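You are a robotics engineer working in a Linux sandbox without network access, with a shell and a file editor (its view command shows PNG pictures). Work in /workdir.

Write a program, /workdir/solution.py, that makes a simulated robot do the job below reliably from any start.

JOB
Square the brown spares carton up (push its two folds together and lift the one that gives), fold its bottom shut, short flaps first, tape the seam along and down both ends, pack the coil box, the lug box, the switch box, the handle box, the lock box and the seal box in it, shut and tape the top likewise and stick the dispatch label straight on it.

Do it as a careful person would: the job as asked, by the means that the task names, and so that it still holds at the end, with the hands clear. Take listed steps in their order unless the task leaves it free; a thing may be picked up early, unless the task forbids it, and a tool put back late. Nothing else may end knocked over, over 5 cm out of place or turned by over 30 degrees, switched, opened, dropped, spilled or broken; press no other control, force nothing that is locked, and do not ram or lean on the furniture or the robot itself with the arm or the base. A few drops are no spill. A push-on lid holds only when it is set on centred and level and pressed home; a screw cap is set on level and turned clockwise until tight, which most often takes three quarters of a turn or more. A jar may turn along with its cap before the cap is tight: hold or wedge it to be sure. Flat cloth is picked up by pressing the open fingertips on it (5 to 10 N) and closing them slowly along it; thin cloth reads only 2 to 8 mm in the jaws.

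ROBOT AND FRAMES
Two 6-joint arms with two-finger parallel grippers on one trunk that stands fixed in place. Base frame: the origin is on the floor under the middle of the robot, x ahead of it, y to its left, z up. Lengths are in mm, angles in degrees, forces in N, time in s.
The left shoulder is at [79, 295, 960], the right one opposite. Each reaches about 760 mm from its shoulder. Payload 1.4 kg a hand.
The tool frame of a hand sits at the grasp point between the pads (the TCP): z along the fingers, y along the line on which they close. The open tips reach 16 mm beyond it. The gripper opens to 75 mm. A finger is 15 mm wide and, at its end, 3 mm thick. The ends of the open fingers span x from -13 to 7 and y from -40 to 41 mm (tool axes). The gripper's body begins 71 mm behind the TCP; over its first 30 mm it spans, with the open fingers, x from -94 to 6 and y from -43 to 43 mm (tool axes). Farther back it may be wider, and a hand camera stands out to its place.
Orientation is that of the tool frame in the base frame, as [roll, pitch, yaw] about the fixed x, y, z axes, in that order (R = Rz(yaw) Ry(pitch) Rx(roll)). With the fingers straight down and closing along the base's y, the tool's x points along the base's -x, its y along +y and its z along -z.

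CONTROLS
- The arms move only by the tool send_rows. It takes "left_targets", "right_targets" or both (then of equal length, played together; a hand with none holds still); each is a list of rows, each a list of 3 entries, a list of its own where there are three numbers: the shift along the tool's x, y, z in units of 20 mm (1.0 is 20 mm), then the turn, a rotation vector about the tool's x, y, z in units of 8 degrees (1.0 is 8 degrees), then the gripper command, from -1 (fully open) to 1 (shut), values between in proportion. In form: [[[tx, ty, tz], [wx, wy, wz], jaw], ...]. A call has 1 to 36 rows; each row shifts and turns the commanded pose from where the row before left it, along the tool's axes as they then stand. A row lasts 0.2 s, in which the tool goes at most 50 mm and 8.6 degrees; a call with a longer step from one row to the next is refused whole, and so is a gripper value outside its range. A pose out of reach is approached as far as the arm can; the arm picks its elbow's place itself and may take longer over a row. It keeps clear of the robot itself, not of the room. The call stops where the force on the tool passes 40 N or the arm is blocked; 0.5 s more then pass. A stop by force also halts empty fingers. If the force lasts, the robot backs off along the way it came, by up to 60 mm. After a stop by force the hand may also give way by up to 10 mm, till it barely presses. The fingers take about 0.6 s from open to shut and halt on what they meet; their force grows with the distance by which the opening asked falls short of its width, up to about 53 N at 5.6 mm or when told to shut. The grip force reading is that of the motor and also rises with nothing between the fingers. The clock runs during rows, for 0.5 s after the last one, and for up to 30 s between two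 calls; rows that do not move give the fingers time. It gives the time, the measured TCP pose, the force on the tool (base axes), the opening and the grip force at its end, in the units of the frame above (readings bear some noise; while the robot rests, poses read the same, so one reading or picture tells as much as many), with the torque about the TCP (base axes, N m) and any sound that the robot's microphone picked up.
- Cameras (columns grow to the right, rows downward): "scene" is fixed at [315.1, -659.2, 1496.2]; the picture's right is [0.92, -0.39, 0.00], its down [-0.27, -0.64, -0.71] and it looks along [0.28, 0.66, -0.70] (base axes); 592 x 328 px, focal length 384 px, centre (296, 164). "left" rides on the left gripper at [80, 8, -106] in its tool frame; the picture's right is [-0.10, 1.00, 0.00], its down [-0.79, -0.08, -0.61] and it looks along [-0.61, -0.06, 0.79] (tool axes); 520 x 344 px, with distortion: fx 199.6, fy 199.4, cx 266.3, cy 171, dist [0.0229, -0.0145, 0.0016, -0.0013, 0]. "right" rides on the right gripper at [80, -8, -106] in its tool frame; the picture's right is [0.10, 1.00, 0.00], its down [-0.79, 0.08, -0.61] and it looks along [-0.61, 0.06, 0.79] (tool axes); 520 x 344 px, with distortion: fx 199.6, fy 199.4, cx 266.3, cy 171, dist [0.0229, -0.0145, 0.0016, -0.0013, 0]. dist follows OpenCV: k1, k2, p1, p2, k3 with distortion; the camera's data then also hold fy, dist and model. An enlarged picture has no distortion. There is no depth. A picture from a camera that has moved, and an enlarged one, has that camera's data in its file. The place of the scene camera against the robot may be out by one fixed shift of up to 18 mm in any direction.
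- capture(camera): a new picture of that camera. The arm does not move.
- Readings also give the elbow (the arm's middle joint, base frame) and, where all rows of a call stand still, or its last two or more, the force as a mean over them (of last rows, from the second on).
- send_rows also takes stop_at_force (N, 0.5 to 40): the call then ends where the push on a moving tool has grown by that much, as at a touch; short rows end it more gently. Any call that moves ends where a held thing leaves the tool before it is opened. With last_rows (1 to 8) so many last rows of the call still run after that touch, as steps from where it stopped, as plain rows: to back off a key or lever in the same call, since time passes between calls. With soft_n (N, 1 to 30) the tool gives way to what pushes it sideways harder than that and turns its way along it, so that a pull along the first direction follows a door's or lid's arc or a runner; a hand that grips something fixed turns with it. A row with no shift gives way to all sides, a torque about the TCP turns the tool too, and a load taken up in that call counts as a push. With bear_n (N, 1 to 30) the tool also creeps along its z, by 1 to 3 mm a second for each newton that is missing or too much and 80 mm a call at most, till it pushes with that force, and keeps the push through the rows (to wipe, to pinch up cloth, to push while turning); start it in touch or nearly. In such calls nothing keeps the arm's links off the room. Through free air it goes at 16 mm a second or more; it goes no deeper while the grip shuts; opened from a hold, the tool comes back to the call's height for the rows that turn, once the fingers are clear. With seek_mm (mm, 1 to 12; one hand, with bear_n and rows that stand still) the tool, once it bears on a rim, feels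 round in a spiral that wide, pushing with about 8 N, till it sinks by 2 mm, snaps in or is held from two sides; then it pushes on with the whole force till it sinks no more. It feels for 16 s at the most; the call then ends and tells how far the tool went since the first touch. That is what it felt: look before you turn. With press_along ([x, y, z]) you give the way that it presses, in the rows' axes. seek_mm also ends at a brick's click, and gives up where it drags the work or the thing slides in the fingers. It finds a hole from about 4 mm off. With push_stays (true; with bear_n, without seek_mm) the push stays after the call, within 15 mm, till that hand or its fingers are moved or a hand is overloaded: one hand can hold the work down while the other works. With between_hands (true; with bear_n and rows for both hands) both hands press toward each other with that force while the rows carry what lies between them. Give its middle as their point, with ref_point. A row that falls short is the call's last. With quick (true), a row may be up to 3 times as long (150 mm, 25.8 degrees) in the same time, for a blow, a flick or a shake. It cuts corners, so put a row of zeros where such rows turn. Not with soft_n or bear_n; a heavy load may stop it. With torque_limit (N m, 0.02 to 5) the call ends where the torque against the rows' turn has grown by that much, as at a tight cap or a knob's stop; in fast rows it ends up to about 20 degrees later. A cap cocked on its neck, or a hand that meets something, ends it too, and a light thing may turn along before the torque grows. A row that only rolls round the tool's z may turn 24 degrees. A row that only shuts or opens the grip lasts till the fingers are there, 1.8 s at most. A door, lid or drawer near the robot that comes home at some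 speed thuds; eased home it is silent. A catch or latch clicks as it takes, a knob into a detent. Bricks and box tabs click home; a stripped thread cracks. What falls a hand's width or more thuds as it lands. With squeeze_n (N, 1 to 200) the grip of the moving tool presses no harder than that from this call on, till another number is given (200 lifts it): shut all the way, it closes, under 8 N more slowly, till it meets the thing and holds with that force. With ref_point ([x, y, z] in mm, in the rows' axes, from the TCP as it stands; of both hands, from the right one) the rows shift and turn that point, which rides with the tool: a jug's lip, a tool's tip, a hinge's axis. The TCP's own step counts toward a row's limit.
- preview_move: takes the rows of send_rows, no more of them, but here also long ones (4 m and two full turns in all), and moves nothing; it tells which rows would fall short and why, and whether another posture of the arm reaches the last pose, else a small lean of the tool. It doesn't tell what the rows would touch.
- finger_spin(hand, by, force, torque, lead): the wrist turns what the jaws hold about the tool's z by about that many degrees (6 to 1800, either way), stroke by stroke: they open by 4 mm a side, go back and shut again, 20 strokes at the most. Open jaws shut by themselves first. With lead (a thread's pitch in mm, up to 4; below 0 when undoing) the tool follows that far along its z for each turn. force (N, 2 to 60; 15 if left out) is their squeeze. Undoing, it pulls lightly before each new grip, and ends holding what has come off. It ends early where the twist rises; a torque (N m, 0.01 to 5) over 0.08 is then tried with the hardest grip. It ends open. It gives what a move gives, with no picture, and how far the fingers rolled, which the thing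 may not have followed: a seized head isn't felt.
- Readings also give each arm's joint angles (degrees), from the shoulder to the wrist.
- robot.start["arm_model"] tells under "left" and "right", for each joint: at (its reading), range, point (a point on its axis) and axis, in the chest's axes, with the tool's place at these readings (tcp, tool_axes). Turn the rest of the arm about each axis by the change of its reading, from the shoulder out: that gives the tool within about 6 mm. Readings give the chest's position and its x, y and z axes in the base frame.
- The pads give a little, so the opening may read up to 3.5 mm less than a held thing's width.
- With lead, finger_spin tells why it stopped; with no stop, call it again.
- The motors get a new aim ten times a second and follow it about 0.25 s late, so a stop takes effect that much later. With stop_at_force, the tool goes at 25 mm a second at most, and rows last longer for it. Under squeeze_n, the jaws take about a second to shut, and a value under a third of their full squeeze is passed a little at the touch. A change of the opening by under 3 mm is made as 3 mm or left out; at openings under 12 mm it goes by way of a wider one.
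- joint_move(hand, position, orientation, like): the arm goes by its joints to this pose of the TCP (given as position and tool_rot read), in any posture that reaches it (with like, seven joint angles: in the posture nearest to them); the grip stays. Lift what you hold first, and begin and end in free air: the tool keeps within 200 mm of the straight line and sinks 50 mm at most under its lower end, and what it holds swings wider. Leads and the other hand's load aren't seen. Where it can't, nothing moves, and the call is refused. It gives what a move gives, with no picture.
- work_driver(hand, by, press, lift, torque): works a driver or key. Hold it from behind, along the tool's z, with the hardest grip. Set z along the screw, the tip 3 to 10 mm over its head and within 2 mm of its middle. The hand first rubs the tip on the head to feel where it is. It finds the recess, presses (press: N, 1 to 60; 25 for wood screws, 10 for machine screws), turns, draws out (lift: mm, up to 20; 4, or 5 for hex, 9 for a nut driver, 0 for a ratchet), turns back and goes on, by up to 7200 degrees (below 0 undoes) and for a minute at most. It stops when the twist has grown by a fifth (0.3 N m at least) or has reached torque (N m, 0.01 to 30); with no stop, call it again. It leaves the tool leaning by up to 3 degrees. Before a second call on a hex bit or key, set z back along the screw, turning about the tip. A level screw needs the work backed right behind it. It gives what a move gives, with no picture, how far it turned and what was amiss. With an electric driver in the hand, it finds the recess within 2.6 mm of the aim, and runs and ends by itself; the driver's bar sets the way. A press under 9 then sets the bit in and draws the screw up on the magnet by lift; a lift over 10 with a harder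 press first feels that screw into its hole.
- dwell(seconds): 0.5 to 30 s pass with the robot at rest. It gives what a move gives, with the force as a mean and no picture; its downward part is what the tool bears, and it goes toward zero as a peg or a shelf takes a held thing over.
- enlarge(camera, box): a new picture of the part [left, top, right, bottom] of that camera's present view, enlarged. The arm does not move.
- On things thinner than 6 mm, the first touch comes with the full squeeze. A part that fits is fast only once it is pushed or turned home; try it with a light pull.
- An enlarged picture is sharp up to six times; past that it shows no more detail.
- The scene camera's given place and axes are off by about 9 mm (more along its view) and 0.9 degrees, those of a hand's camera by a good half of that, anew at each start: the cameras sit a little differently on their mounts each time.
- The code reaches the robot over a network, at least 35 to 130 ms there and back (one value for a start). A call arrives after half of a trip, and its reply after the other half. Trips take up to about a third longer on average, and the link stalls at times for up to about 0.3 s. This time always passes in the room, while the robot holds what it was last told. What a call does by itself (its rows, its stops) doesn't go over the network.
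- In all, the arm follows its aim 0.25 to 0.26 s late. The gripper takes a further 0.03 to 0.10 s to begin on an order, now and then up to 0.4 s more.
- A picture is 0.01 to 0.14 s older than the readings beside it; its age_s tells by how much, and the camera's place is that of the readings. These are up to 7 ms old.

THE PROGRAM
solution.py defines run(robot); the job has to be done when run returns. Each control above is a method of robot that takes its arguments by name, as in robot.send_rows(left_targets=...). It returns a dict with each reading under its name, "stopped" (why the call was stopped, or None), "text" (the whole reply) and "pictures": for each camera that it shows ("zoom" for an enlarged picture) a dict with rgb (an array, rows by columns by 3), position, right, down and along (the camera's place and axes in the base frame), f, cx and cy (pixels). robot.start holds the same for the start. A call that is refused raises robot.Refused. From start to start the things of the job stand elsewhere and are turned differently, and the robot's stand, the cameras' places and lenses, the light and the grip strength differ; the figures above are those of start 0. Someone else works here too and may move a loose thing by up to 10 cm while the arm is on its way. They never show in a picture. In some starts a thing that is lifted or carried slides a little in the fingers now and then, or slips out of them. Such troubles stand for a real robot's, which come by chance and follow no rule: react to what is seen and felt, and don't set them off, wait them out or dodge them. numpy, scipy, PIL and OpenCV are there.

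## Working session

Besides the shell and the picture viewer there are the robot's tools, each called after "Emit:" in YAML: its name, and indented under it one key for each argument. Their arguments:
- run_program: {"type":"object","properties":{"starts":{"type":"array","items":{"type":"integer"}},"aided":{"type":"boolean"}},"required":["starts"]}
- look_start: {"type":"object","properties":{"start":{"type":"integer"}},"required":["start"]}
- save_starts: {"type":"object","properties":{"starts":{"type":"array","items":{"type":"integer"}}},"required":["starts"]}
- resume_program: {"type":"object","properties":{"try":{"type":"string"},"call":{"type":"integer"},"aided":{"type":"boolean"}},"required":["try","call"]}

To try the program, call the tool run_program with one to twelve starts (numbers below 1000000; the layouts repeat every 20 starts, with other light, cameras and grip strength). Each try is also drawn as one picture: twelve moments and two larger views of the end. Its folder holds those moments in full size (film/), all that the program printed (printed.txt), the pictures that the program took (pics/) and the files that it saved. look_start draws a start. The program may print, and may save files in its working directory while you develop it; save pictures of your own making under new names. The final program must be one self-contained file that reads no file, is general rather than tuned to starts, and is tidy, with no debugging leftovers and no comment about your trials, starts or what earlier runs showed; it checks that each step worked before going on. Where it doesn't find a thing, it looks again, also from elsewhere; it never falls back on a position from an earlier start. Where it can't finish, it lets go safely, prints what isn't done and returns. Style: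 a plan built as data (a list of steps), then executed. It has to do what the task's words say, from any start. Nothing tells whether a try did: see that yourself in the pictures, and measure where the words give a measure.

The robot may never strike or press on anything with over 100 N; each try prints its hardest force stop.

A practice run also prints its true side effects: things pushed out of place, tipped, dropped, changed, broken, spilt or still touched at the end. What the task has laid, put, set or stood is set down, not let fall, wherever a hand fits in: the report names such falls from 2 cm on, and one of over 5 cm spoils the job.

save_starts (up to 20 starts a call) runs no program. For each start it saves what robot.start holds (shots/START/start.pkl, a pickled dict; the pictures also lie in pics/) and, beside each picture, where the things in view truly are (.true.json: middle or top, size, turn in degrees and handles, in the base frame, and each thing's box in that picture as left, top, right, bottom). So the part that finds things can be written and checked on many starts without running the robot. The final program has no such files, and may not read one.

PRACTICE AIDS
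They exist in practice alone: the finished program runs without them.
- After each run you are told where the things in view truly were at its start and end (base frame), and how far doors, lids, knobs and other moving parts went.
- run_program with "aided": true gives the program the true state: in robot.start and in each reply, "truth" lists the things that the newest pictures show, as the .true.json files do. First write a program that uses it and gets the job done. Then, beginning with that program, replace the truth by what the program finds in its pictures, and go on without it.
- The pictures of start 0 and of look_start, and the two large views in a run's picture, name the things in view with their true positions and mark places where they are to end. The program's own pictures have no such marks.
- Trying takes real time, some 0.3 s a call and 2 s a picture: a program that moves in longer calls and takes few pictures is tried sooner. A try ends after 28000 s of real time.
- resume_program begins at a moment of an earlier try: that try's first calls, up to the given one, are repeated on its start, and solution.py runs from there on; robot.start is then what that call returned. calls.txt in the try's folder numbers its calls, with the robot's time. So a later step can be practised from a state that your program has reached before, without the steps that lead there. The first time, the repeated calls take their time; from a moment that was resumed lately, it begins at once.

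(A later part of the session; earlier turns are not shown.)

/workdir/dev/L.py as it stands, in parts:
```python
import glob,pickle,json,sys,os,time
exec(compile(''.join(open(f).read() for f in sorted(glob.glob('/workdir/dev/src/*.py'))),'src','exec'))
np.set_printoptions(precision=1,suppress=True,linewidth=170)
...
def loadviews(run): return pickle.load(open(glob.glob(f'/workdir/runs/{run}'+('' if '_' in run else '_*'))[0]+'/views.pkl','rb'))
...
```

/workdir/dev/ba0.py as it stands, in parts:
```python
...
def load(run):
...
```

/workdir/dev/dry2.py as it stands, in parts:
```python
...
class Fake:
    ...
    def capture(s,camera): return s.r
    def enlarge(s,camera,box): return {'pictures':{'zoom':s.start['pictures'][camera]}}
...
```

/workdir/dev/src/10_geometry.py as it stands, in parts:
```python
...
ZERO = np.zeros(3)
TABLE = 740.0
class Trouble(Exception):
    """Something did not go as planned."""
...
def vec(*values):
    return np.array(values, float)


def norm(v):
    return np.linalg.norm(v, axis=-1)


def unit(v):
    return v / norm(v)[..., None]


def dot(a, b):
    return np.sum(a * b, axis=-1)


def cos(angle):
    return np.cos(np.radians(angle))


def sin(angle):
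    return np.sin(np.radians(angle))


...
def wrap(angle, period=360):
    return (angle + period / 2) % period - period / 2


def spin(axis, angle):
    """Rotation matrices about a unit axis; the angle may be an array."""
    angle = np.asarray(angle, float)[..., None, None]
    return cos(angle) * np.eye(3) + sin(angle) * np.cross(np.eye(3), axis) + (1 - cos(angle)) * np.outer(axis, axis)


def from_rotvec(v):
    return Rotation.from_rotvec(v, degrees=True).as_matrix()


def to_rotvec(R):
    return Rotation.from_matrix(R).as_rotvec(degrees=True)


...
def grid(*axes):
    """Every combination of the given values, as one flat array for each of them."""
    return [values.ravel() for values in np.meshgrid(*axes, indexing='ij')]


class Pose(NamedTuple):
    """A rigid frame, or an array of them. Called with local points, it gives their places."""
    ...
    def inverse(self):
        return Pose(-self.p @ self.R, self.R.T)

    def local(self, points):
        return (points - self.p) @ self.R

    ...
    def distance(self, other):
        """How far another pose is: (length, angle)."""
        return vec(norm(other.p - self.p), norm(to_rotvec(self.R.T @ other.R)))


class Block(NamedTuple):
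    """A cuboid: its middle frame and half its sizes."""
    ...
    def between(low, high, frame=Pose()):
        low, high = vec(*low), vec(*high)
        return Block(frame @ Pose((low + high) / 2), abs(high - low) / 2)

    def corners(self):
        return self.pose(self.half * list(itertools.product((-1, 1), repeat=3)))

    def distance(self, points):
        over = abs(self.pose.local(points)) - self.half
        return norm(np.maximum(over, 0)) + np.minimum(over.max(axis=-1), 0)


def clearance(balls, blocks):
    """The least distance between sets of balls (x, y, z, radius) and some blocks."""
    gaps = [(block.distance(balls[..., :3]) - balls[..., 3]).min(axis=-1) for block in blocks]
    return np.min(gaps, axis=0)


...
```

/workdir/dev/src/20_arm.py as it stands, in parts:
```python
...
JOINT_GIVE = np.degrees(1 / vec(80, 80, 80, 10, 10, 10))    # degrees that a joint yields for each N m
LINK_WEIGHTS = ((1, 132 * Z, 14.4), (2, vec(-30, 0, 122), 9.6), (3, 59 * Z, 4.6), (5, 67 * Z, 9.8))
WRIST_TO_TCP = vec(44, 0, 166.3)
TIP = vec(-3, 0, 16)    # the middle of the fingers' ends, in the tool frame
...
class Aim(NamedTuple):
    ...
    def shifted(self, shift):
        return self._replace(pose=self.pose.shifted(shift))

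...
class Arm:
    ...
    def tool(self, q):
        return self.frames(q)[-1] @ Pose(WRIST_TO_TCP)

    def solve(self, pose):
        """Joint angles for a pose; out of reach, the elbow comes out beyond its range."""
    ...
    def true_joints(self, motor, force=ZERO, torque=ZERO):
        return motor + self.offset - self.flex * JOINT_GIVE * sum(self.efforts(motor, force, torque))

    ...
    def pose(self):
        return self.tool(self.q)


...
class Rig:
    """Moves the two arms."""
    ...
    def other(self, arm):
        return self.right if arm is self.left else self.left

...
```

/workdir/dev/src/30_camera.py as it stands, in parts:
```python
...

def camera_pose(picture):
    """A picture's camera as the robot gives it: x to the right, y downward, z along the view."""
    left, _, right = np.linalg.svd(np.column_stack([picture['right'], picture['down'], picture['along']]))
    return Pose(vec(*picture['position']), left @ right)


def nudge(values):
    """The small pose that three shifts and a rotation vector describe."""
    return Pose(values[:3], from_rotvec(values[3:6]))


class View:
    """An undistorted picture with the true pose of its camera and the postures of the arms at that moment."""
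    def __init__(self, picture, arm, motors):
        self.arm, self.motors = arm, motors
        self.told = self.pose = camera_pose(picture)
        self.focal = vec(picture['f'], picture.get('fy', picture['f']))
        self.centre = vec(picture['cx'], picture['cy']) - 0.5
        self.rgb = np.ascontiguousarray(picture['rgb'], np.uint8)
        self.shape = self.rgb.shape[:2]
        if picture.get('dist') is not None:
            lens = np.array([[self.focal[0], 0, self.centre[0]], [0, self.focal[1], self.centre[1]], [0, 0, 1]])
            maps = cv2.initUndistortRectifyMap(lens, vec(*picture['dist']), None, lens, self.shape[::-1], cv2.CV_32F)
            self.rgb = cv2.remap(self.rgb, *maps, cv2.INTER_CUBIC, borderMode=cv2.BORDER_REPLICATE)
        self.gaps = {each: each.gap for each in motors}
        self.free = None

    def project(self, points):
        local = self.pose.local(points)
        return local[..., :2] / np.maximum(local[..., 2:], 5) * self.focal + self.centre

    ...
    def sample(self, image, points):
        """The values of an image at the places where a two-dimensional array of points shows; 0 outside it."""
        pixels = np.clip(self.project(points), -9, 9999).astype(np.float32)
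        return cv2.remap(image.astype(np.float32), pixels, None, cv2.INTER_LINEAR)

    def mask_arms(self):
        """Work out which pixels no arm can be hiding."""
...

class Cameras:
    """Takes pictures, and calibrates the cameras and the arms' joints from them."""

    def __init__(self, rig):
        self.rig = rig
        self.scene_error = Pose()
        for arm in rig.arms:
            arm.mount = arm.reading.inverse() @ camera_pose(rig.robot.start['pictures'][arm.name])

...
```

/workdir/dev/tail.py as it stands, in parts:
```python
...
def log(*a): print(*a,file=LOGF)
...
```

View /workdir/pics/m.png

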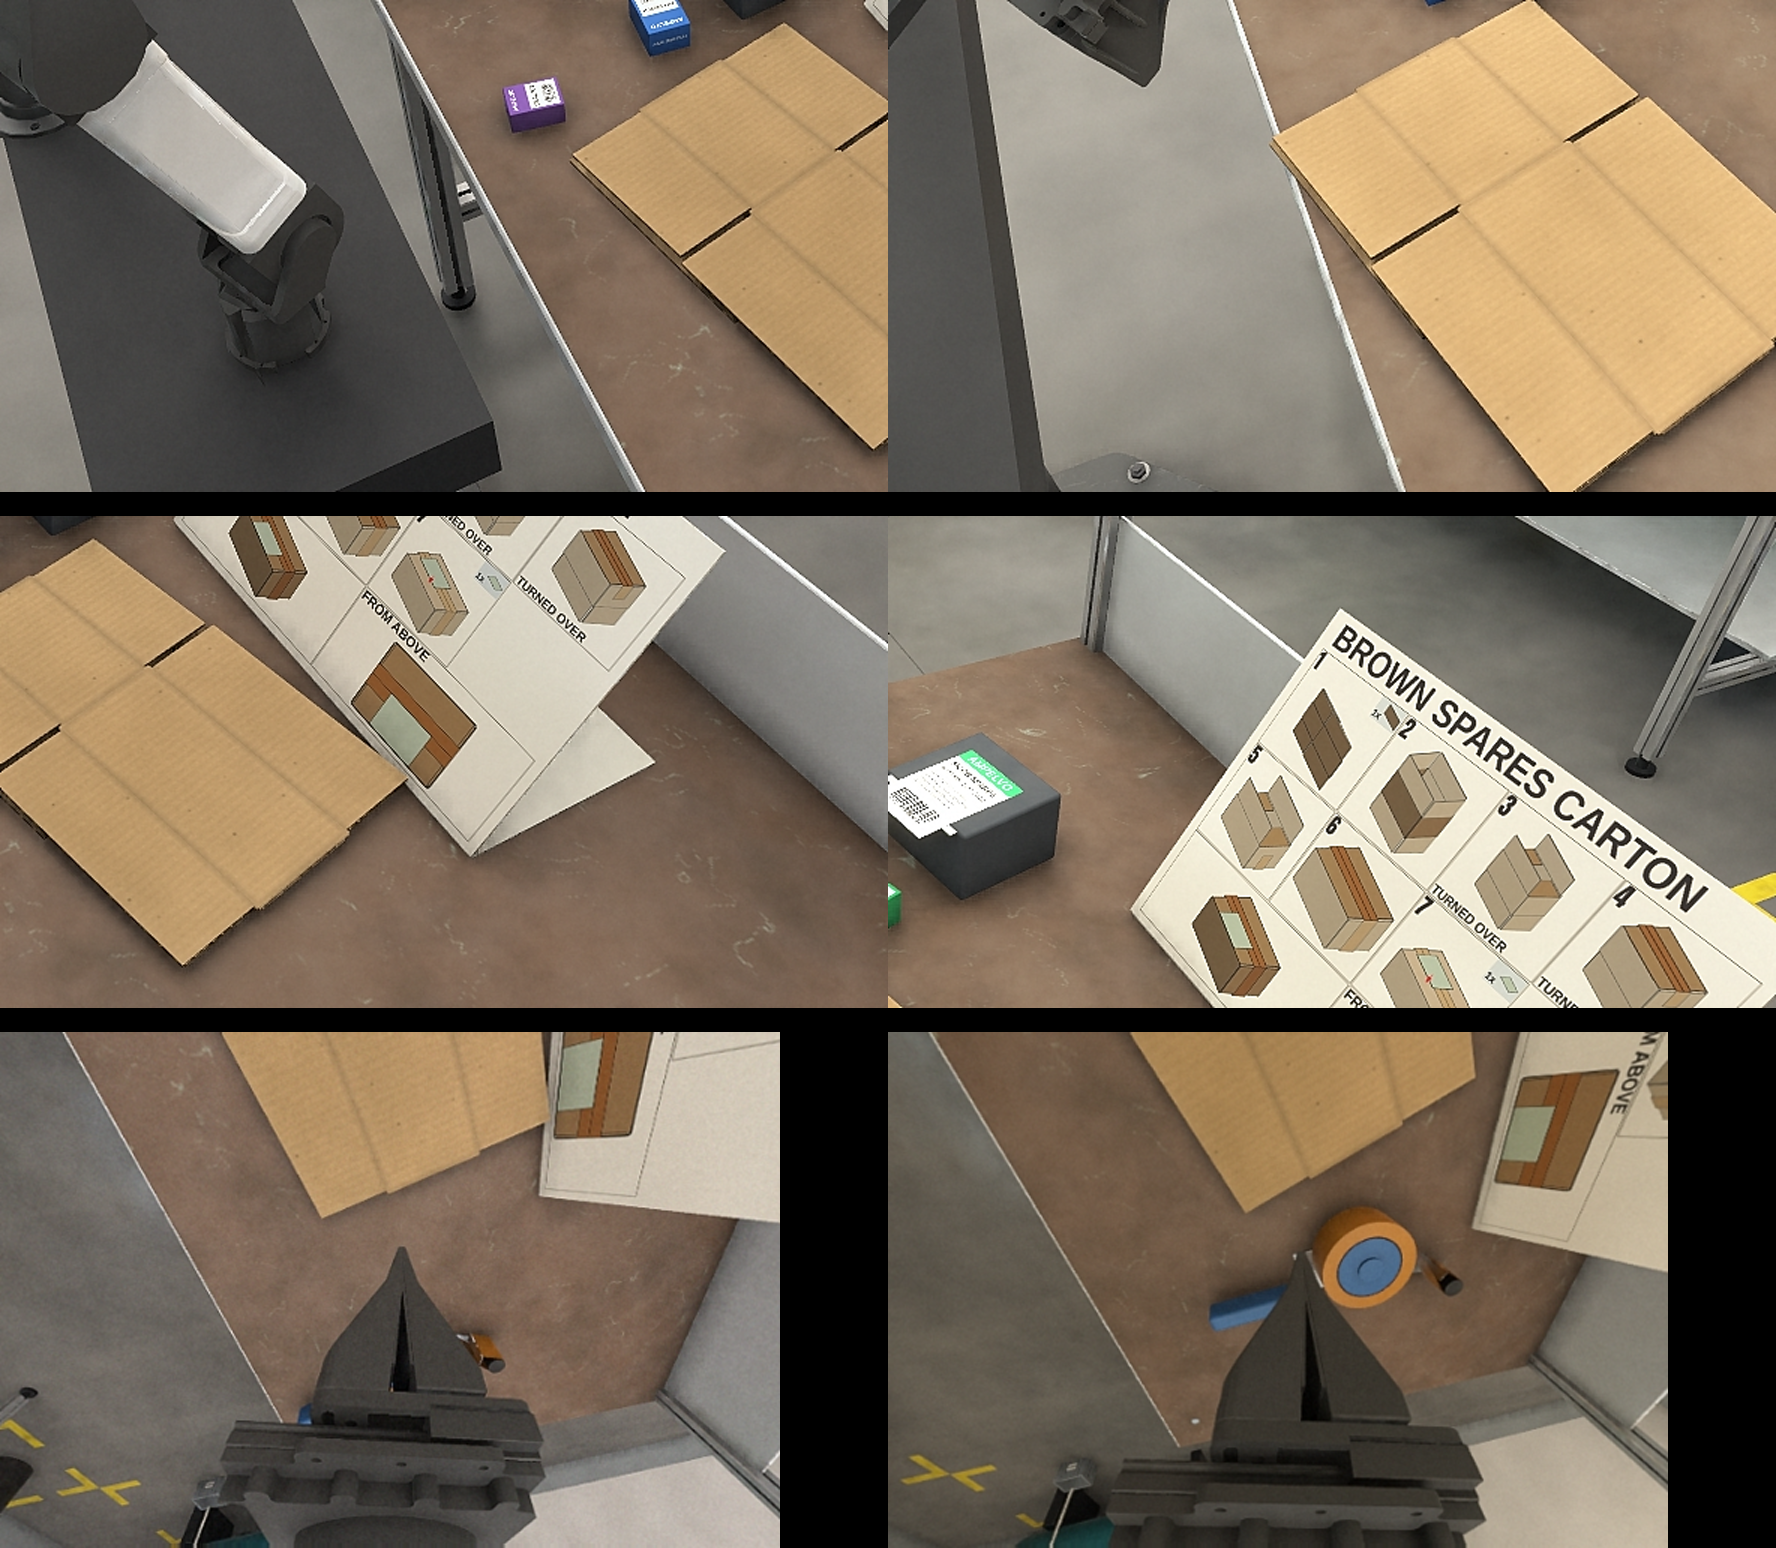

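```bash
cd /workdir/dev/src && rm 40_tmp.py && cat > 25_things.py <<'P'
# ------------------------------------------------------------------------------------------------------ things

LENGTH, WIDTH, BOARD, FLAP, SLOT = 220.0, 150.0, 3.5, 76.0, 2.5    # the carton; length and width are inner ones
LONG_HINGE, SHORT_HINGE = 50.5, 47.0                              # from the carton's middle to the flaps' creases
WALLS = ('front', 'right', 'back', 'left')
BOXES = {'coil': ('yellow', (52, 70, 38)), 'lug': ('green', (46, 66, 34)), 'switch': ('blue', (40, 58, 30)),
         'handle': ('red', (36, 74, 28)), 'lock': ('orange', (42, 50, 26)), 'seal': ('purple', (34, 48, 24))}
LABEL_SIZE = vec(76, 114, 1)
FEEDER_SIZE = vec(120, 118, 75)
ROLL_RADIUS, ROLLER_RADIUS, TAPE_WIDTH = 53.0, 12.0, 48.0
ROLLER = vec(104, -60, 0)    # in the tape gun's frame, whose origin is the middle of the roll


@dataclass(frozen=True)
class Thing:
    """Something that stands on the table."""
    x: float = 0.0
    y: float = 0.0
    yaw: float = 0.0

    @property
    def foot(self):
        return Pose(vec(self.x, self.y, TABLE), spin(Z, self.yaw))

    def blocks(self):
        raise NotImplementedError

    def solids(self):
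        """Convex sets of points that together give its silhouette."""
        return [block.corners() for block in self.blocks()]

    def moved_to(self, x, y, yaw):
        return replace(self, x=x, y=y, yaw=yaw)

    def is_near(self, other, length, angle):
        return bool((self.foot.distance(other.foot) < (length, angle)).all())


@dataclass(frozen=True)
class Cuboid(Thing):
    size: tuple = ()
    raised: float = 0.0

    @property
    def middle(self):
        return self.foot.shifted((self.raised + self.size[2] / 2) * Z)

    def blocks(self):
        return [Block(self.middle, vec(*self.size) / 2)]


@dataclass(frozen=True)
class Card(Thing):
    """The instruction card, by the middle of its lower edge."""

    def blocks(self):
        return [Block.between((0, -210, 0), (6, 210, 328), self.foot @ Pose(R=spin(Y, 36)))]


@dataclass(frozen=True)
class Gun(Thing):
    """The tape gun lying on its side: x from the handle towards the roller."""

    @property
    def middle(self):
        return self.foot.shifted(29 * Z)

    @staticmethod
    def parts(frame):
        return [Block.between((-191, -41, -14), (-63, -13, 14), frame),
                Block.between((-53, -53, -29), (53, 53, 29), frame), Block.between((50, -72, -29), (116, -25, 29), frame)]

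    @staticmethod
    def outline(frame):
        turn, z = grid(np.arange(0, 360, 15), (-TAPE_WIDTH / 2, TAPE_WIDTH / 2))
        return [frame(np.column_stack([ROLL_RADIUS * cos(turn), ROLL_RADIUS * sin(turn), z])), Gun.parts(frame)[0].corners()]

    def blocks(self):
        return self.parts(self.middle)

    def solids(self):
        return self.outline(self.middle)


@dataclass(frozen=True)
class Carton(Thing):
    """The carton, by its middle. Its x runs along the long walls and its z towards the end that is worked on.

    That end faces up, or the robot while the carton lies on its front wall. Its flaps' angles go by their
    walls' names, from 0 (in line with the wall) to 90 (shut); `lower` is the angle of the other end's flaps.
    """
    corner: float = 2.0    # the angle between front and left wall
    lying: bool = True
    lower: float = 0.0
    front: float = 0.0
    right: float = 0.0
    back: float = 0.0
    left: float = 0.0

    @property
    def middle(self):
        if self.lying:
            return self.foot @ Pose((BOARD + WIDTH / 2 * sin(self.corner)) * Z, spin(X, 90))
        return self.foot.shifted((LONG_HINGE + max(FLAP * cos(self.lower), BOARD / 2)) * Z)

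    @property
    def lid(self):
        """The middle of the outer face that the shut long flaps make."""
        return self.middle @ Pose((LONG_HINGE + BOARD / 2) * Z)

    def wall(self, name):
        """A wall's frame in the carton's (y inward), half its length and half its height."""
        side = WIDTH * vec(cos(self.corner), sin(self.corner), 0)
        flip = spin(Z, 180 * (name in ('back', 'left')))
        if name in ('front', 'back'):
            return Pose(flip @ -side / 2, flip) @ Pose(-BOARD / 2 * Y), LENGTH / 2, LONG_HINGE
        return Pose(flip @ X * LENGTH / 2, flip @ spin(Z, self.corner)) @ Pose(-BOARD / 2 * Y), WIDTH / 2, SHORT_HINGE

    def flap(self, name, angle):
        """An upper flap's frame: on its crease, y inward and z along the flap."""
        frame, _, hinge = self.wall(name)
        return self.middle @ frame @ Pose(hinge * Z, spin(X, -angle))

    def blocks(self, middle=None):
        middle, blocks = middle or self.middle, []
        for name in WALLS:
            frame, half, hinge = self.wall(name)
            frame = middle @ frame
            blocks.append(Block(frame, vec(half, BOARD / 2, hinge)))
            for height, angle in ((hinge, getattr(self, name)), (-hinge, 180 - self.lower)):
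                flap = frame @ Pose(height * Z, spin(X, -angle)) @ Pose(FLAP / 2 * Z)
                blocks.append(Block(flap, vec(half - SLOT, BOARD / 2, FLAP / 2)))
        return blocks


def flat_outline():
    """The outer edges of a flat carton's upper face, anticlockwise, in the frame of its foot."""
    end, fold = (LENGTH + WIDTH) / 2, (WIDTH - LENGTH) / 2
    short, long = SHORT_HINGE + FLAP, LONG_HINGE + FLAP
    half = [((end, 0), (end, SHORT_HINGE)), ((end - SLOT, LONG_HINGE), (end - SLOT, long)),
            ((end - SLOT, long), (fold + SLOT, long)), ((fold - SLOT, short), (SLOT - end, short)),
            ((SLOT - end, short), (SLOT - end, LONG_HINGE)), ((-end, SHORT_HINGE), (-end, 0))]
    edges = np.concatenate([half, np.array(half)[:, ::-1] * (1, -1)])
    height = 2 * BOARD + (np.minimum(edges[..., :1], fold) + end) * sin(Carton.corner)
    return np.concatenate([edges, height], axis=-1)


P
python3 - <<'P'
s=open('30_camera.py').read()
s=s[:s.index('class Cameras:')]
s=s.replace('''def camera_pose(picture):''','''TABLE_COLOUR = vec(1.225, 1, 0.818)
# Ranges of hue and saturation after the white balance, and of brightness as a share of the table's.
COLOURS = {'table': ((12, 31), (0.24, 0.42), (0.3, 1.6)), 'carton': ((31, 44), (0.37, 0.66), (0.25, 9)),
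           'red': ((-15, 14), (0.42, 1), (0.3, 9)), 'orange': ((17, 36), (0.56, 1), (0.3, 9)),
           'yellow': ((42, 66), (0.42, 1), (0.4, 9)), 'green': ((110, 165), (0.25, 1), (0.25, 9)),
           'blue': ((200, 235), (0.3, 1), (0.35, 9)), 'purple': ((258, 310), (0.22, 1), (0.3, 9)),
           'pale': ((-45, 315), (0, 0.22), (0.95, 9)), 'dark': ((-45, 315), (0, 0.24), (0, 0.8))}


def camera_pose(picture):''')
s=s.replace('''        self.free = None
''','''        self.free = self.hsv = None
''')
s=s.replace('''def nudge(values):
    """The small pose that three shifts and a rotation vector describe."""
    return Pose(values[:3], from_rotvec(values[3:6]))


''','')
s=s.rstrip()+'''

    def table_pixels(self):
        """The colours of pixels that show the bare table."""
        points = np.stack(grid(np.arange(300, 800, 8), np.arange(-800, 500, 8), [TABLE]), axis=-1)[None]
        colours = self.sample(self.rgb, points)[self.sample(self.free, points) > 0.99] + 1
        return colours[norm(np.log(colours / colours[:, 1:2] / TABLE_COLOUR)) < 0.13]

    def balance(self, gains):
        """Take the camera's colour cast and exposure out of the picture."""
        table = self.table_pixels()
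        level = np.median(table[:, 0]) if len(table) > 60 else 0.9 * np.median(self.rgb.max(axis=2)[self.free])
        self.hsv = cv2.cvtColor(cv2.GaussianBlur(np.float32(self.rgb * gains / level), (0, 0), 0.6), cv2.COLOR_RGB2HSV)
        self.hsv[..., 0] = (self.hsv[..., 0] + 45) % 360 - 45

    def mask(self, colours):
        """1 where a pixel has one of the named colours and no arm hides it."""
        masks = [cv2.inRange(self.hsv, *np.float32(COLOURS[colour]).T.copy()) for colour in colours.split()]
        return np.float32(np.any(masks, axis=0) & self.free)


class Cameras:
    """Takes pictures and keeps what is known about the cameras."""

    def __init__(self, rig):
        self.rig = rig
        self.scene_error = Pose()
        self.gains = {}
        for arm in rig.arms:
            arm.mount = arm.reading.inverse() @ camera_pose(rig.robot.start['pictures'][arm.name])

    def take(self, arm=None, box=None):
        """A picture from a hand's camera or else from the scene's, enlarged if a box is given."""
        camera, robot = arm.name if arm else 'scene', self.rig.robot
        if box is None:
            picture = robot.capture(camera=camera)['pictures'][camera]
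        else:
            picture = robot.enlarge(camera=camera, box=[float(edge) for edge in box])['pictures']['zoom']
        view = View(picture, arm, {each: each.solve(each.reading) for each in self.rig.arms})
        view.pose = arm.pose @ arm.mount if arm else view.told @ self.scene_error
        view.mask_arms()
        view.balance(self.gains.get(arm, 1))
        return view

    def find_casts(self, views):
        """Set each camera's white balance by the table's colour."""
        for arm in {view.arm for view in views}:
            table = np.concatenate([view.table_pixels() for view in views if view.arm is arm])
            if len(table) < 200:
                raise Trouble('the table is not in view')
            self.gains[arm] = TABLE_COLOUR / np.median(table / table[:, 1:2], axis=0)
        for view in views:
            view.balance(self.gains[view.arm])


P'''[:-1]
open('30_camera.py','w').write(s)
P
cat > 35_finding.py <<'P'
# ----------------------------------------------------------------------------------------------- finding things

CELL = 4.0
MAP_X, MAP_Y = np.meshgrid(np.arange(150, 1000, CELL), np.arange(-1100, 750, CELL), indexing='ij')


def colour_map(views, colours, height=0.0):
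    """For each cell of a level map, the share of the views that see it in one of the named colours."""
    points = np.stack([MAP_X, MAP_Y, np.full_like(MAP_X, TABLE + height)], axis=-1)
    seen = sum(view.sample(view.free, points) for view in views)
    return sum(view.sample(view.mask(colours), points) for view in views) / (seen + 0.5)


def smoothed(chart, size):
    return cv2.GaussianBlur(np.float32(chart), (0, 0), size / CELL)


def peak(chart):
    """The place and the value of a map's highest cell."""
    cell = chart.argmax()
    return MAP_X.flat[cell], MAP_Y.flat[cell], chart.flat[cell]


def silhouette(view, solids):
    """Convex solids drawn in a view: the mask, and the part of the picture that it covers."""
    outlines = [view.project(solid) for solid in solids if (view.pose.local(solid)[:, 2] > 5).all()]
    every = np.concatenate(outlines or [np.zeros((1, 2))])
    low = np.clip(every.min(axis=0).astype(int), 0, np.array(view.shape[::-1]) - 1)
    high = np.clip(every.max(axis=0).astype(int) + 2, low + 1, view.shape[::-1])
    mask = np.zeros((high - low)[::-1], np.uint8)
    for outline in outlines:
        cv2.fillConvexPoly(mask, cv2.convexHull(np.int32((outline - low) * 16)), 1, cv2.LINE_8, 4)
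    return mask, (slice(low[1], high[1]), slice(low[0], high[0]))


class Evidence:
    """Pictures in which each pixel speaks for a thing (its own colours) or against it."""

    def __init__(self, views, own, against):
        self.images = [(view, view.mask(own) - view.mask(against) * (1 - view.mask(own))) for view in views]

    def covered(self, thing):
        solids = thing.solids()
        for view, image in self.images:
            mask, part = silhouette(view, solids)
            yield image[part][mask > 0]

    def score(self, thing):
        return sum(values.sum() for values in self.covered(thing))

    def support(self, thing):
        """The share of the telling pixels in a thing's silhouette that speak for it."""
        values = np.concatenate(list(self.covered(thing)))
        return (values > 0).sum() / ((values != 0).sum() + 20)

    def fit(self, guesses, rounds=5, **steps):
        """Take the best guess and change the named fields, in ever finer steps, until its silhouette fits."""
        thing = max(guesses, key=self.score)
        best = self.score(thing)
        for scale in 0.5 ** np.arange(rounds):
            for _ in range(8):
                before = best
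                for (name, step), sign in itertools.product(steps.items(), (1, -1)):
                    trial = replace(thing, **{name: getattr(thing, name) + sign * scale * step})
                    score = self.score(trial)
                    if score > best:
                        thing, best = trial, score
                if best == before:
                    break
        return thing


def find_table(views):
    """The x of the table's near edge and the y of its left and right ends."""
    top = colour_map(views, 'table carton') > 0.45
    rows = np.flatnonzero(top.sum(axis=1) * CELL > 500)
    if not len(rows):
        raise Trouble('the table is not in view')
    columns = np.flatnonzero(top[rows[0]:rows[0] + 70].sum(axis=0) * CELL > 60)
    return MAP_X[rows[0], 0] - CELL / 2, MAP_Y[0, columns[-1]], MAP_Y[0, columns[0]]


def find_flat_carton(views):
    x, y, _ = peak(smoothed(colour_map(views, 'carton', 10), 70))
    evidence = Evidence(views, 'carton', 'table pale')
    carton = evidence.fit([Carton(x, y, yaw) for yaw in range(-170, 0, 10)], x=12, y=12, yaw=4)
    if evidence.support(carton) < 0.8:
        raise Trouble('the flat carton is not in view')
    return carton


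def find_card(views, edge):
    pale = colour_map(views, 'pale', 10) * (MAP_X > edge + 300)
    foot = pale * np.roll(colour_map(views, 'table carton', 10), 6, axis=0)
    x, y, _ = peak(cv2.blur(np.float32(foot), (int(420 / CELL), 3)))
    return Evidence(views, 'pale', 'table').fit([Card(x - 15, y)], rounds=3, x=8, y=8)


def find_gun(views):
    ring, core = colour_map(views, 'orange', 53), colour_map(views, 'blue', 53)
    x, y, _ = peak(smoothed(core, 16) * smoothed(ring, 36) * smoothed(ring + core, 30) ** 2)
    evidence = Evidence(views, 'orange blue', 'table')
    gun = evidence.fit([Gun(x, y, yaw) for yaw in range(-180, 180, 6)], x=6, y=6, yaw=3)
    if evidence.support(gun) < 0.8:
        raise Trouble('the tape gun is not in view')
    return gun


def find_feeder(views, edge):
    """The label feeder and the label that it holds out."""
    top = FEEDER_SIZE[2]
    region = (MAP_X > edge + 200) & (MAP_X < edge + 520)
    chart = smoothed(colour_map(views, 'pale', top), 25) * smoothed(colour_map(views, 'green', top), 35)
    x, y, _ = peak(chart * smoothed(colour_map(views, 'dark', top / 2), 35) * region)
    guesses = [Cuboid(x, y, yaw, tuple(LABEL_SIZE), top - 0.5) for yaw in range(-150, -20, 10)]
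    evidence = Evidence(views, 'pale green', 'dark table')
    label = evidence.fit(guesses, x=8, y=8, yaw=4)
    if evidence.support(label) < 0.7:
        raise Trouble('the label is not in view')
    guess = Cuboid(*label.foot(26 * Y)[:2], label.yaw, tuple(FEEDER_SIZE))
    return Evidence(views, 'dark', 'table').fit([guess], rounds=3, x=3, y=3), label


def find_box(views, name, region):
    """A box that lies in a region of the map, on whichever side; None if none is seen."""
    colour, size = BOXES[name]
    x, y, strength = peak(smoothed(colour_map(views, colour, size[2] / 2) * region, 14))
    if strength < 0.08:
        return None
    evidence = Evidence(views, colour + ' pale', 'table carton')
    fits = []
    for order in ((0, 1, 2), (2, 1, 0), (2, 0, 1)):
        guesses = [Cuboid(x, y, yaw, tuple(size[axis] for axis in order)) for yaw in range(-90, 90, 45)]
        fits += [evidence.fit([guess], rounds=2, x=6, y=6, yaw=14) for guess in guesses]
    box = evidence.fit(fits, rounds=3, x=2, y=2, yaw=4)
    return box if evidence.support(box) > 0.6 else None


P
cat > 37_calibration.py <<'P'
# ------------------------------------------------------------------------------------------------- calibration

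def nudge(values):
    """The small pose that three shifts and a rotation vector describe."""
    return Pose(values[:3], from_rotvec(values[3:6]))


def match_features(views):
    """Features seen in two views: the views' numbers, the rays in their cameras' axes, and a weight."""
    sift = cv2.SIFT_create(1200, contrastThreshold=0.015, sigma=1.3, enable_precise_upscale=True)
    features, found = [], []
    for number, view in enumerate(views):
        points, marks = sift.detectAndCompute(cv2.cvtColor(view.rgb, cv2.COLOR_RGB2GRAY), np.uint8(view.free))
        if len(points) > 10:
            rays = view.rays(np.array([point.pt for point in points]))
            features.append((number, rays, np.sqrt(marks / marks.sum(axis=1, keepdims=True))))
    for (i, rays_i, marks_i), (j, rays_j, marks_j) in itertools.combinations(features, 2):
        if norm(views[i].pose.p - views[j].pose.p) < 30:
            continue
        unlike = 1 - marks_i @ marks_j.T
        best, nearest = unlike.argmin(axis=1), np.partition(unlike, 1, axis=1)
        good = (unlike.argmin(axis=0)[best] == np.arange(len(best))) & (nearest[:, 0] < 0.64 * nearest[:, 1])
        if good.sum() >= 8:
            found += [(i, j, a, b) for a, b in zip(rays_i[good], rays_j[best[good]])]
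    if len(found) < 300:
        raise Trouble('the pictures have too little in common')
    return [np.array(column) for column in zip(*found)]


def trace_edges(view, starts, ends, colour):
    """Look for the border of a coloured area across short pieces of edge that have the area on their left.

    Gives which pieces were found, the pixels where, and the directions across them in the picture.
    """
    a, b = view.project(starts), view.project(ends)
    outward = unit(b - a + 1e-9) @ np.array([[0.0, 1.0], [-1.0, 0.0]])
    reach = np.arange(-9, 9.1, 0.5) * max(1, view.focal[0] / 450)
    pixels = np.float32(np.clip(a[:, None] + outward[:, None] * reach[:, None], -99, 9999))
    green, inside, free = (cv2.remap(np.float32(image), pixels, None, cv2.INTER_LINEAR)
                           for image in (view.rgb[..., 1], view.mask(colour), view.free))
    drop = np.maximum(-np.gradient(green, axis=1), 0) * np.maximum(np.roll(inside, 4, axis=1), np.roll(inside, 5, axis=1))
    near = abs(reach - reach[drop.argmax(axis=1), None]) <= 4 * (reach[1] - reach[0])
    weight = np.maximum(-np.gradient(green, axis=1), 0) ** 2 * near + 1e-9
    found = (free.min(axis=1) > 0.99) & (drop.max(axis=1) > 3) & (inside[:, 0] > 0.5) & (inside[:, -1] < 0.5)
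    return found, (a + outward * (weight @ reach / weight.sum(axis=1))[:, None])[found], outward[found]


class Calibration:
    """Fits joint offsets, link flex and the cameras' places to a set of views.

    The rays of matched features have to meet, and the flat carton, whose size and height are known, has to
    show where it lies. Each hand picture may also be out by a little backlash in every joint.
    """
    SCENE = [9] * 3 + [0.7] * 3
    ARM = [2.0] * 6 + [3] * 3 + [0.35] * 3 + [0.02]
    CARTON = [30, 30, 10]
    BACKLASH = [0.12] * 6

    def __init__(self, cameras, views):
        self.cameras, self.views = cameras, views
        self.mounts = {arm: arm.mount for arm in cameras.rig.arms}
        self.parts = [self.SCENE, self.ARM, self.ARM, self.CARTON] + [self.BACKLASH] * len(views)
        self.spread = np.concatenate(self.parts)
        self.values = np.zeros(len(self.spread))
        self.matches = match_features(views)
        self.place_views()
        self.slopes = np.array([self.view_slopes(number) for number in range(len(views))])

    def split(self, values):
        return np.split(values, np.cumsum([len(part) for part in self.parts])[:-1])

    def view_pose(self, number, values):
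        scene, left, right, _, *backlash = self.split(values)
        view = self.views[number]
        if view.arm is None:
            self.cameras.scene_error = nudge(scene)
            return view.told @ self.cameras.scene_error
        arm, own = view.arm, left if view.arm.side > 0 else right
        arm.offset, arm.mount, arm.flex = own[:6], self.mounts[arm] @ nudge(own[6:]), FLEX + own[12]
        return arm.tool(arm.true_joints(view.motors[arm]) + backlash[number]) @ arm.mount

    def place_views(self):
        for number, view in enumerate(self.views):
            view.pose = self.view_pose(number, self.values)

    def view_slopes(self, number):
        """How a view's camera shifts and turns (in radians) with each of the unknowns."""
        scene, left, right, _, *backlash = self.split(np.arange(len(self.values)))
        view, slopes = self.views[number], np.zeros((6, len(self.values)))
        for index in scene if view.arm is None else [*(left if view.arm.side > 0 else right), *backlash[number]]:
            moved = self.view_pose(number, self.values + 1e-3 * (np.arange(len(self.values)) == index))
            slopes[:, index] = np.r_[moved.p - view.pose.p, np.radians(to_rotvec(moved.R @ view.pose.R.T))] * 1e3
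        return slopes

    def ray_misses(self):
        """The angles by which matched rays miss each other, and their slopes."""
        first, second, rays_a, rays_b = self.matches
        places, axes = map(np.array, zip(*(view.pose for view in self.views)))
        a, b = Pose(R=axes[first])(rays_a), Pose(R=axes[second])(rays_b)
        line = places[first] - places[second]
        length, line = norm(line)[:, None], unit(line)
        scale = np.hypot(norm(np.cross(a, line)), norm(np.cross(b, line)))[:, None]
        miss = dot(np.cross(a, b), line)[:, None] / scale
        along_a, along_b = (dot(ray, line)[:, None] * miss / scale for ray in (a, b))
        by_line = np.cross(a, b) + along_a * a + along_b * b
        by_shift = (by_line - line * dot(by_line, line)[:, None]) / length
        by_first = np.hstack([by_shift, np.cross(a, np.cross(b, line) + along_a * line)])
        by_second = np.hstack([-by_shift, np.cross(b, np.cross(line, a) + along_b * line)])
        slope = np.einsum('ni,nik->nk', by_first, self.slopes[first])
        return miss[:, 0], (slope + np.einsum('ni,nik->nk', by_second, self.slopes[second])) / scale

    def outline_misses(self, carton):
        """The angles by which the flat carton's outline shows beside where it should, and their slopes."""
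        own = self.split(np.arange(len(self.values)))[3]
        foot = carton.moved_to(*vec(carton.x, carton.y, carton.yaw) + self.values[own]).foot
        pieces = [(a + unit(b - a) * at, a + unit(b - a) * (at + 3))
                  for a, b in flat_outline() for at in np.arange(8, norm(b - a) - 6, 14)]
        starts, ends = foot(np.array(pieces)).transpose(1, 0, 2)
        misses, slopes = [], []
        for view, view_slopes in zip(self.views, self.slopes):
            found, pixels, outward = trace_edges(view, starts, ends, 'carton')
            points = starts[found]
            by_point = np.stack([dot(view.project(points + axis) - view.project(points), outward) for axis in (X, Y, Z)], -1)
            slope = -np.hstack([by_point, np.cross(points - view.pose.p, by_point)]) @ view_slopes
            slope[:, own] = np.column_stack([by_point[:, :2], np.radians(np.cross(points - foot.p, by_point)[:, 2])])
            misses.append(dot(view.project(points) - pixels, outward) / view.focal[0])
            slopes.append(slope / view.focal[0])
        return np.concatenate(misses), np.concatenate(slopes)

    def refine(self, tolerances, carton=None):
        """Robust Gauss-Newton steps, one for each tolerance (in radians); gives the median miss of the last kind."""
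        for tolerance in tolerances:
            normal, pull = np.diag(self.spread ** -2.0), self.values / self.spread ** 2
            for miss, slope in [self.ray_misses()] + ([self.outline_misses(carton)] if carton else []):
                weighted = slope.T * (tolerance / (tolerance ** 2 + miss ** 2)) ** 2
                normal, pull = normal + weighted @ slope, pull + weighted @ miss
            self.values = self.values - np.linalg.solve(normal, pull)
            self.place_views()
        for view in self.views:
            view.mask_arms()
        return np.median(abs(miss))


P
sed -i 's/self.flex = 0.055            # how far.*/self.flex = FLEX/; s/^WRIST_TO_TCP = /FLEX = 0.055    # how far the links bend besides, as a share of that\nWRIST_TO_TCP = /' 20_arm.py
python3 - <<'P'
s=open('20_arm.py').read()
a=s.index('LINK_WEIGHTS ='); b=s.index('FLEX = 0.055'); c=s.index('WRIST_TO_TCP =')
open('20_arm.py','w').write(s[:a]+s[b:c]+s[a:b]+s[c:])
P
cat > 40_tmp.py <<'P'
class Job:
    def __init__(self, robot):
        self.rig = Rig(robot); self.cameras = Cameras(self.rig)
P
cd /workdir; cat > /tmp/a.py <<'P'
import sys; sys.path.insert(0,'/workdir/dev')
from L import *
for s in (0,1,9):
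    V,T,job=loadviews(f'030_start{s}'); r=lambda:0; r.start=pickle.load(open(f'shots/{s}/start.pkl','rb')); j=Job(r)
    for a,b in zip(job.rig.arms,j.rig.arms): a.mount=b.mount
    job.cameras.gains={}; t0=time.time(); c=Calibration(job.cameras,V); m=c.refine((.12,.08,.05,.03,.02,.012,.008,.006,.005,.005)); job.cameras.find_casts(V)
    t=T['carton']; tc=vec(*t['centre'])+75*spin(Z,t['yaw'])@X
    def rep(m):
        k=find_flat_carton(V); print(s,round(m*200,2),vec(k.x-tc[0],k.y-tc[1],k.yaw-t['yaw']),*[(a.offset,round(a.flex,3)) for a in job.rig.arms],round(time.time()-t0,1)); return k
    k=rep(m); k=rep(c.refine((.02,.012,.008,.005,.005,.005),k))
    edge,l,r=find_table(V); card=find_card(V,edge); gun=find_gun(V); feeder,label=find_feeder(V,edge); print(edge,l,r,card,time.time()-t0)
    for n,th,off in(('blue tape gun',gun,vec(-37.5,-9.5,0)),('label feeder',feeder,ZERO),('dispatch label',label,ZERO)): print('  ',n,(th.foot(off)-T[n]['centre'])[:2],th.yaw-T[n]['yaw'])
    P=np.stack([MAP_X,MAP_Y,MAP_X*0+760,MAP_X*0],-1)[:,:,None]
    region=(clearance(P,gun.blocks()+feeder.blocks())>5)&(MAP_X>edge)&(MAP_Y<l)&(MAP_X<card.x)
    for n in BOXES:
        b=find_box(V,n,region); t=T[n+' box']; print('  ',n,(b.foot.p-t['centre'])[:2],wrap(b.yaw-t['yaw'],180),b.size==BOXES[n][1],end='')
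    print(time.time()-t0)
P
python3 /tmp/a.py
```

```text
0 0.79 [-16.9 -10.1  -2. ] (array([-1.2,  0.1,  0.2,  0. ,  0. ,  1.9]), np.float64(0.051)) (array([-1.5,  1.7, -0.7,  4.6,  0.5, -1.5]), np.float64(0.047)) 2.3
0 0.14 [-16.7 -10.8  -2. ] (array([-1.4, -0.5,  0.2,  0.1, -0.1,  1.8]), np.float64(0.05)) (array([-1.6,  0.7, -0.5,  5. ,  0.3, -1.5]), np.float64(0.044)) 3.4
336.0 436.0 -856.0 Card(x=np.float64(825.0), y=np.float64(-210.0), yaw=0.0) 4.731257200241089
   blue tape gun [-25.9 -10.2] -0.25
   label feeder [-11.6 -13.9] -2.0
   dispatch label [ -9. -16.] -2.0
   coil [ -6. -14.] -4.0 True   lug [-11.  -12.5] -1.0 True   switch [ -9. -10.] -2.0 True   handle [-7. -7.] -2.0 True   lock [ -6.5 -11.5] -1.0 True   seal [-4. -9.] 0.0 True7.875998020172119
1 5.08 [ 1.6 -4.2  0.2] (array([-0.4, -1.1,  0.7, -1.1,  1.1, -3.5]), np.float64(0.058)) (array([ 0.1,  0.7, -0.5, -1.1, -1.3, -2.2]), np.float64(0.053)) 2.3
1 0.13 [ 4.1 -4.2  0.5] (array([-0.3, -1.6,  0.7, -1.1,  1.1, -3.4]), np.float64(0.054)) (array([ 0.2,  0.2, -0.5, -1.1, -1.3, -2.4]), np.float64(0.048)) 3.3
256.0 340.0 -956.0 Card(x=np.float64(731.0), y=np.float64(-398.0), yaw=0.0) 4.7244415283203125
   blue tape gun [ 4.9 -2.8] 1.9375
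   label feeder [ 1.5 -3.7] -0.75
   dispatch label [ 3.5 -3. ] -0.75
   coil [ 2.5 -4. ] 2.0 True   lug [ 3. -3.] 1.0 True   switch [ 3. -3.] 1.0 True   handle [ 3. -2.] -1.0 True   lock [ 2.5 -2. ] -2.0 True   seal [ 3. -3.] 1.0 True7.858595609664917
9 2.23 [-14.9  -5.4  -1. ] (array([-0.5,  1.1, -0.5, -0. , -0. ,  1.6]), np.float64(0.043)) (array([-0.7,  0.2, -0. ,  2.4,  0.1, -0.4]), np.float64(0.06)) 2.1
9 0.15 [-11.6  -3.2  -0.8] (array([-0.5,  0.4, -0.5,  0.1, -0. ,  1.7]), np.float64(0.041)) (array([-0.6, -0.1, -0.1,  2.3,  0.1, -0.5]), np.float64(0.055)) 3.1
240.0 292.0 -1000.0 Card(x=np.float64(645.0), y=np.float64(-332.0), yaw=0.0) 4.330449819564819
   blue tape gun [-15.2  -6.7] 0.1875
   label feeder [-8.8 -3.2] 0.0
   dispatch label [-9. -5.] 0.0
   coil [-5.5 -4. ] -2.0 True   lug [-7. -7.] -3.0 True   switch [-9.  -3.5] -2.0 True   handle [-6.5 -2. ] -2.0 True   lock [-7. -3.] -1.0 True   seal [-10.  -1.] -2.0 True7.550598621368408
```

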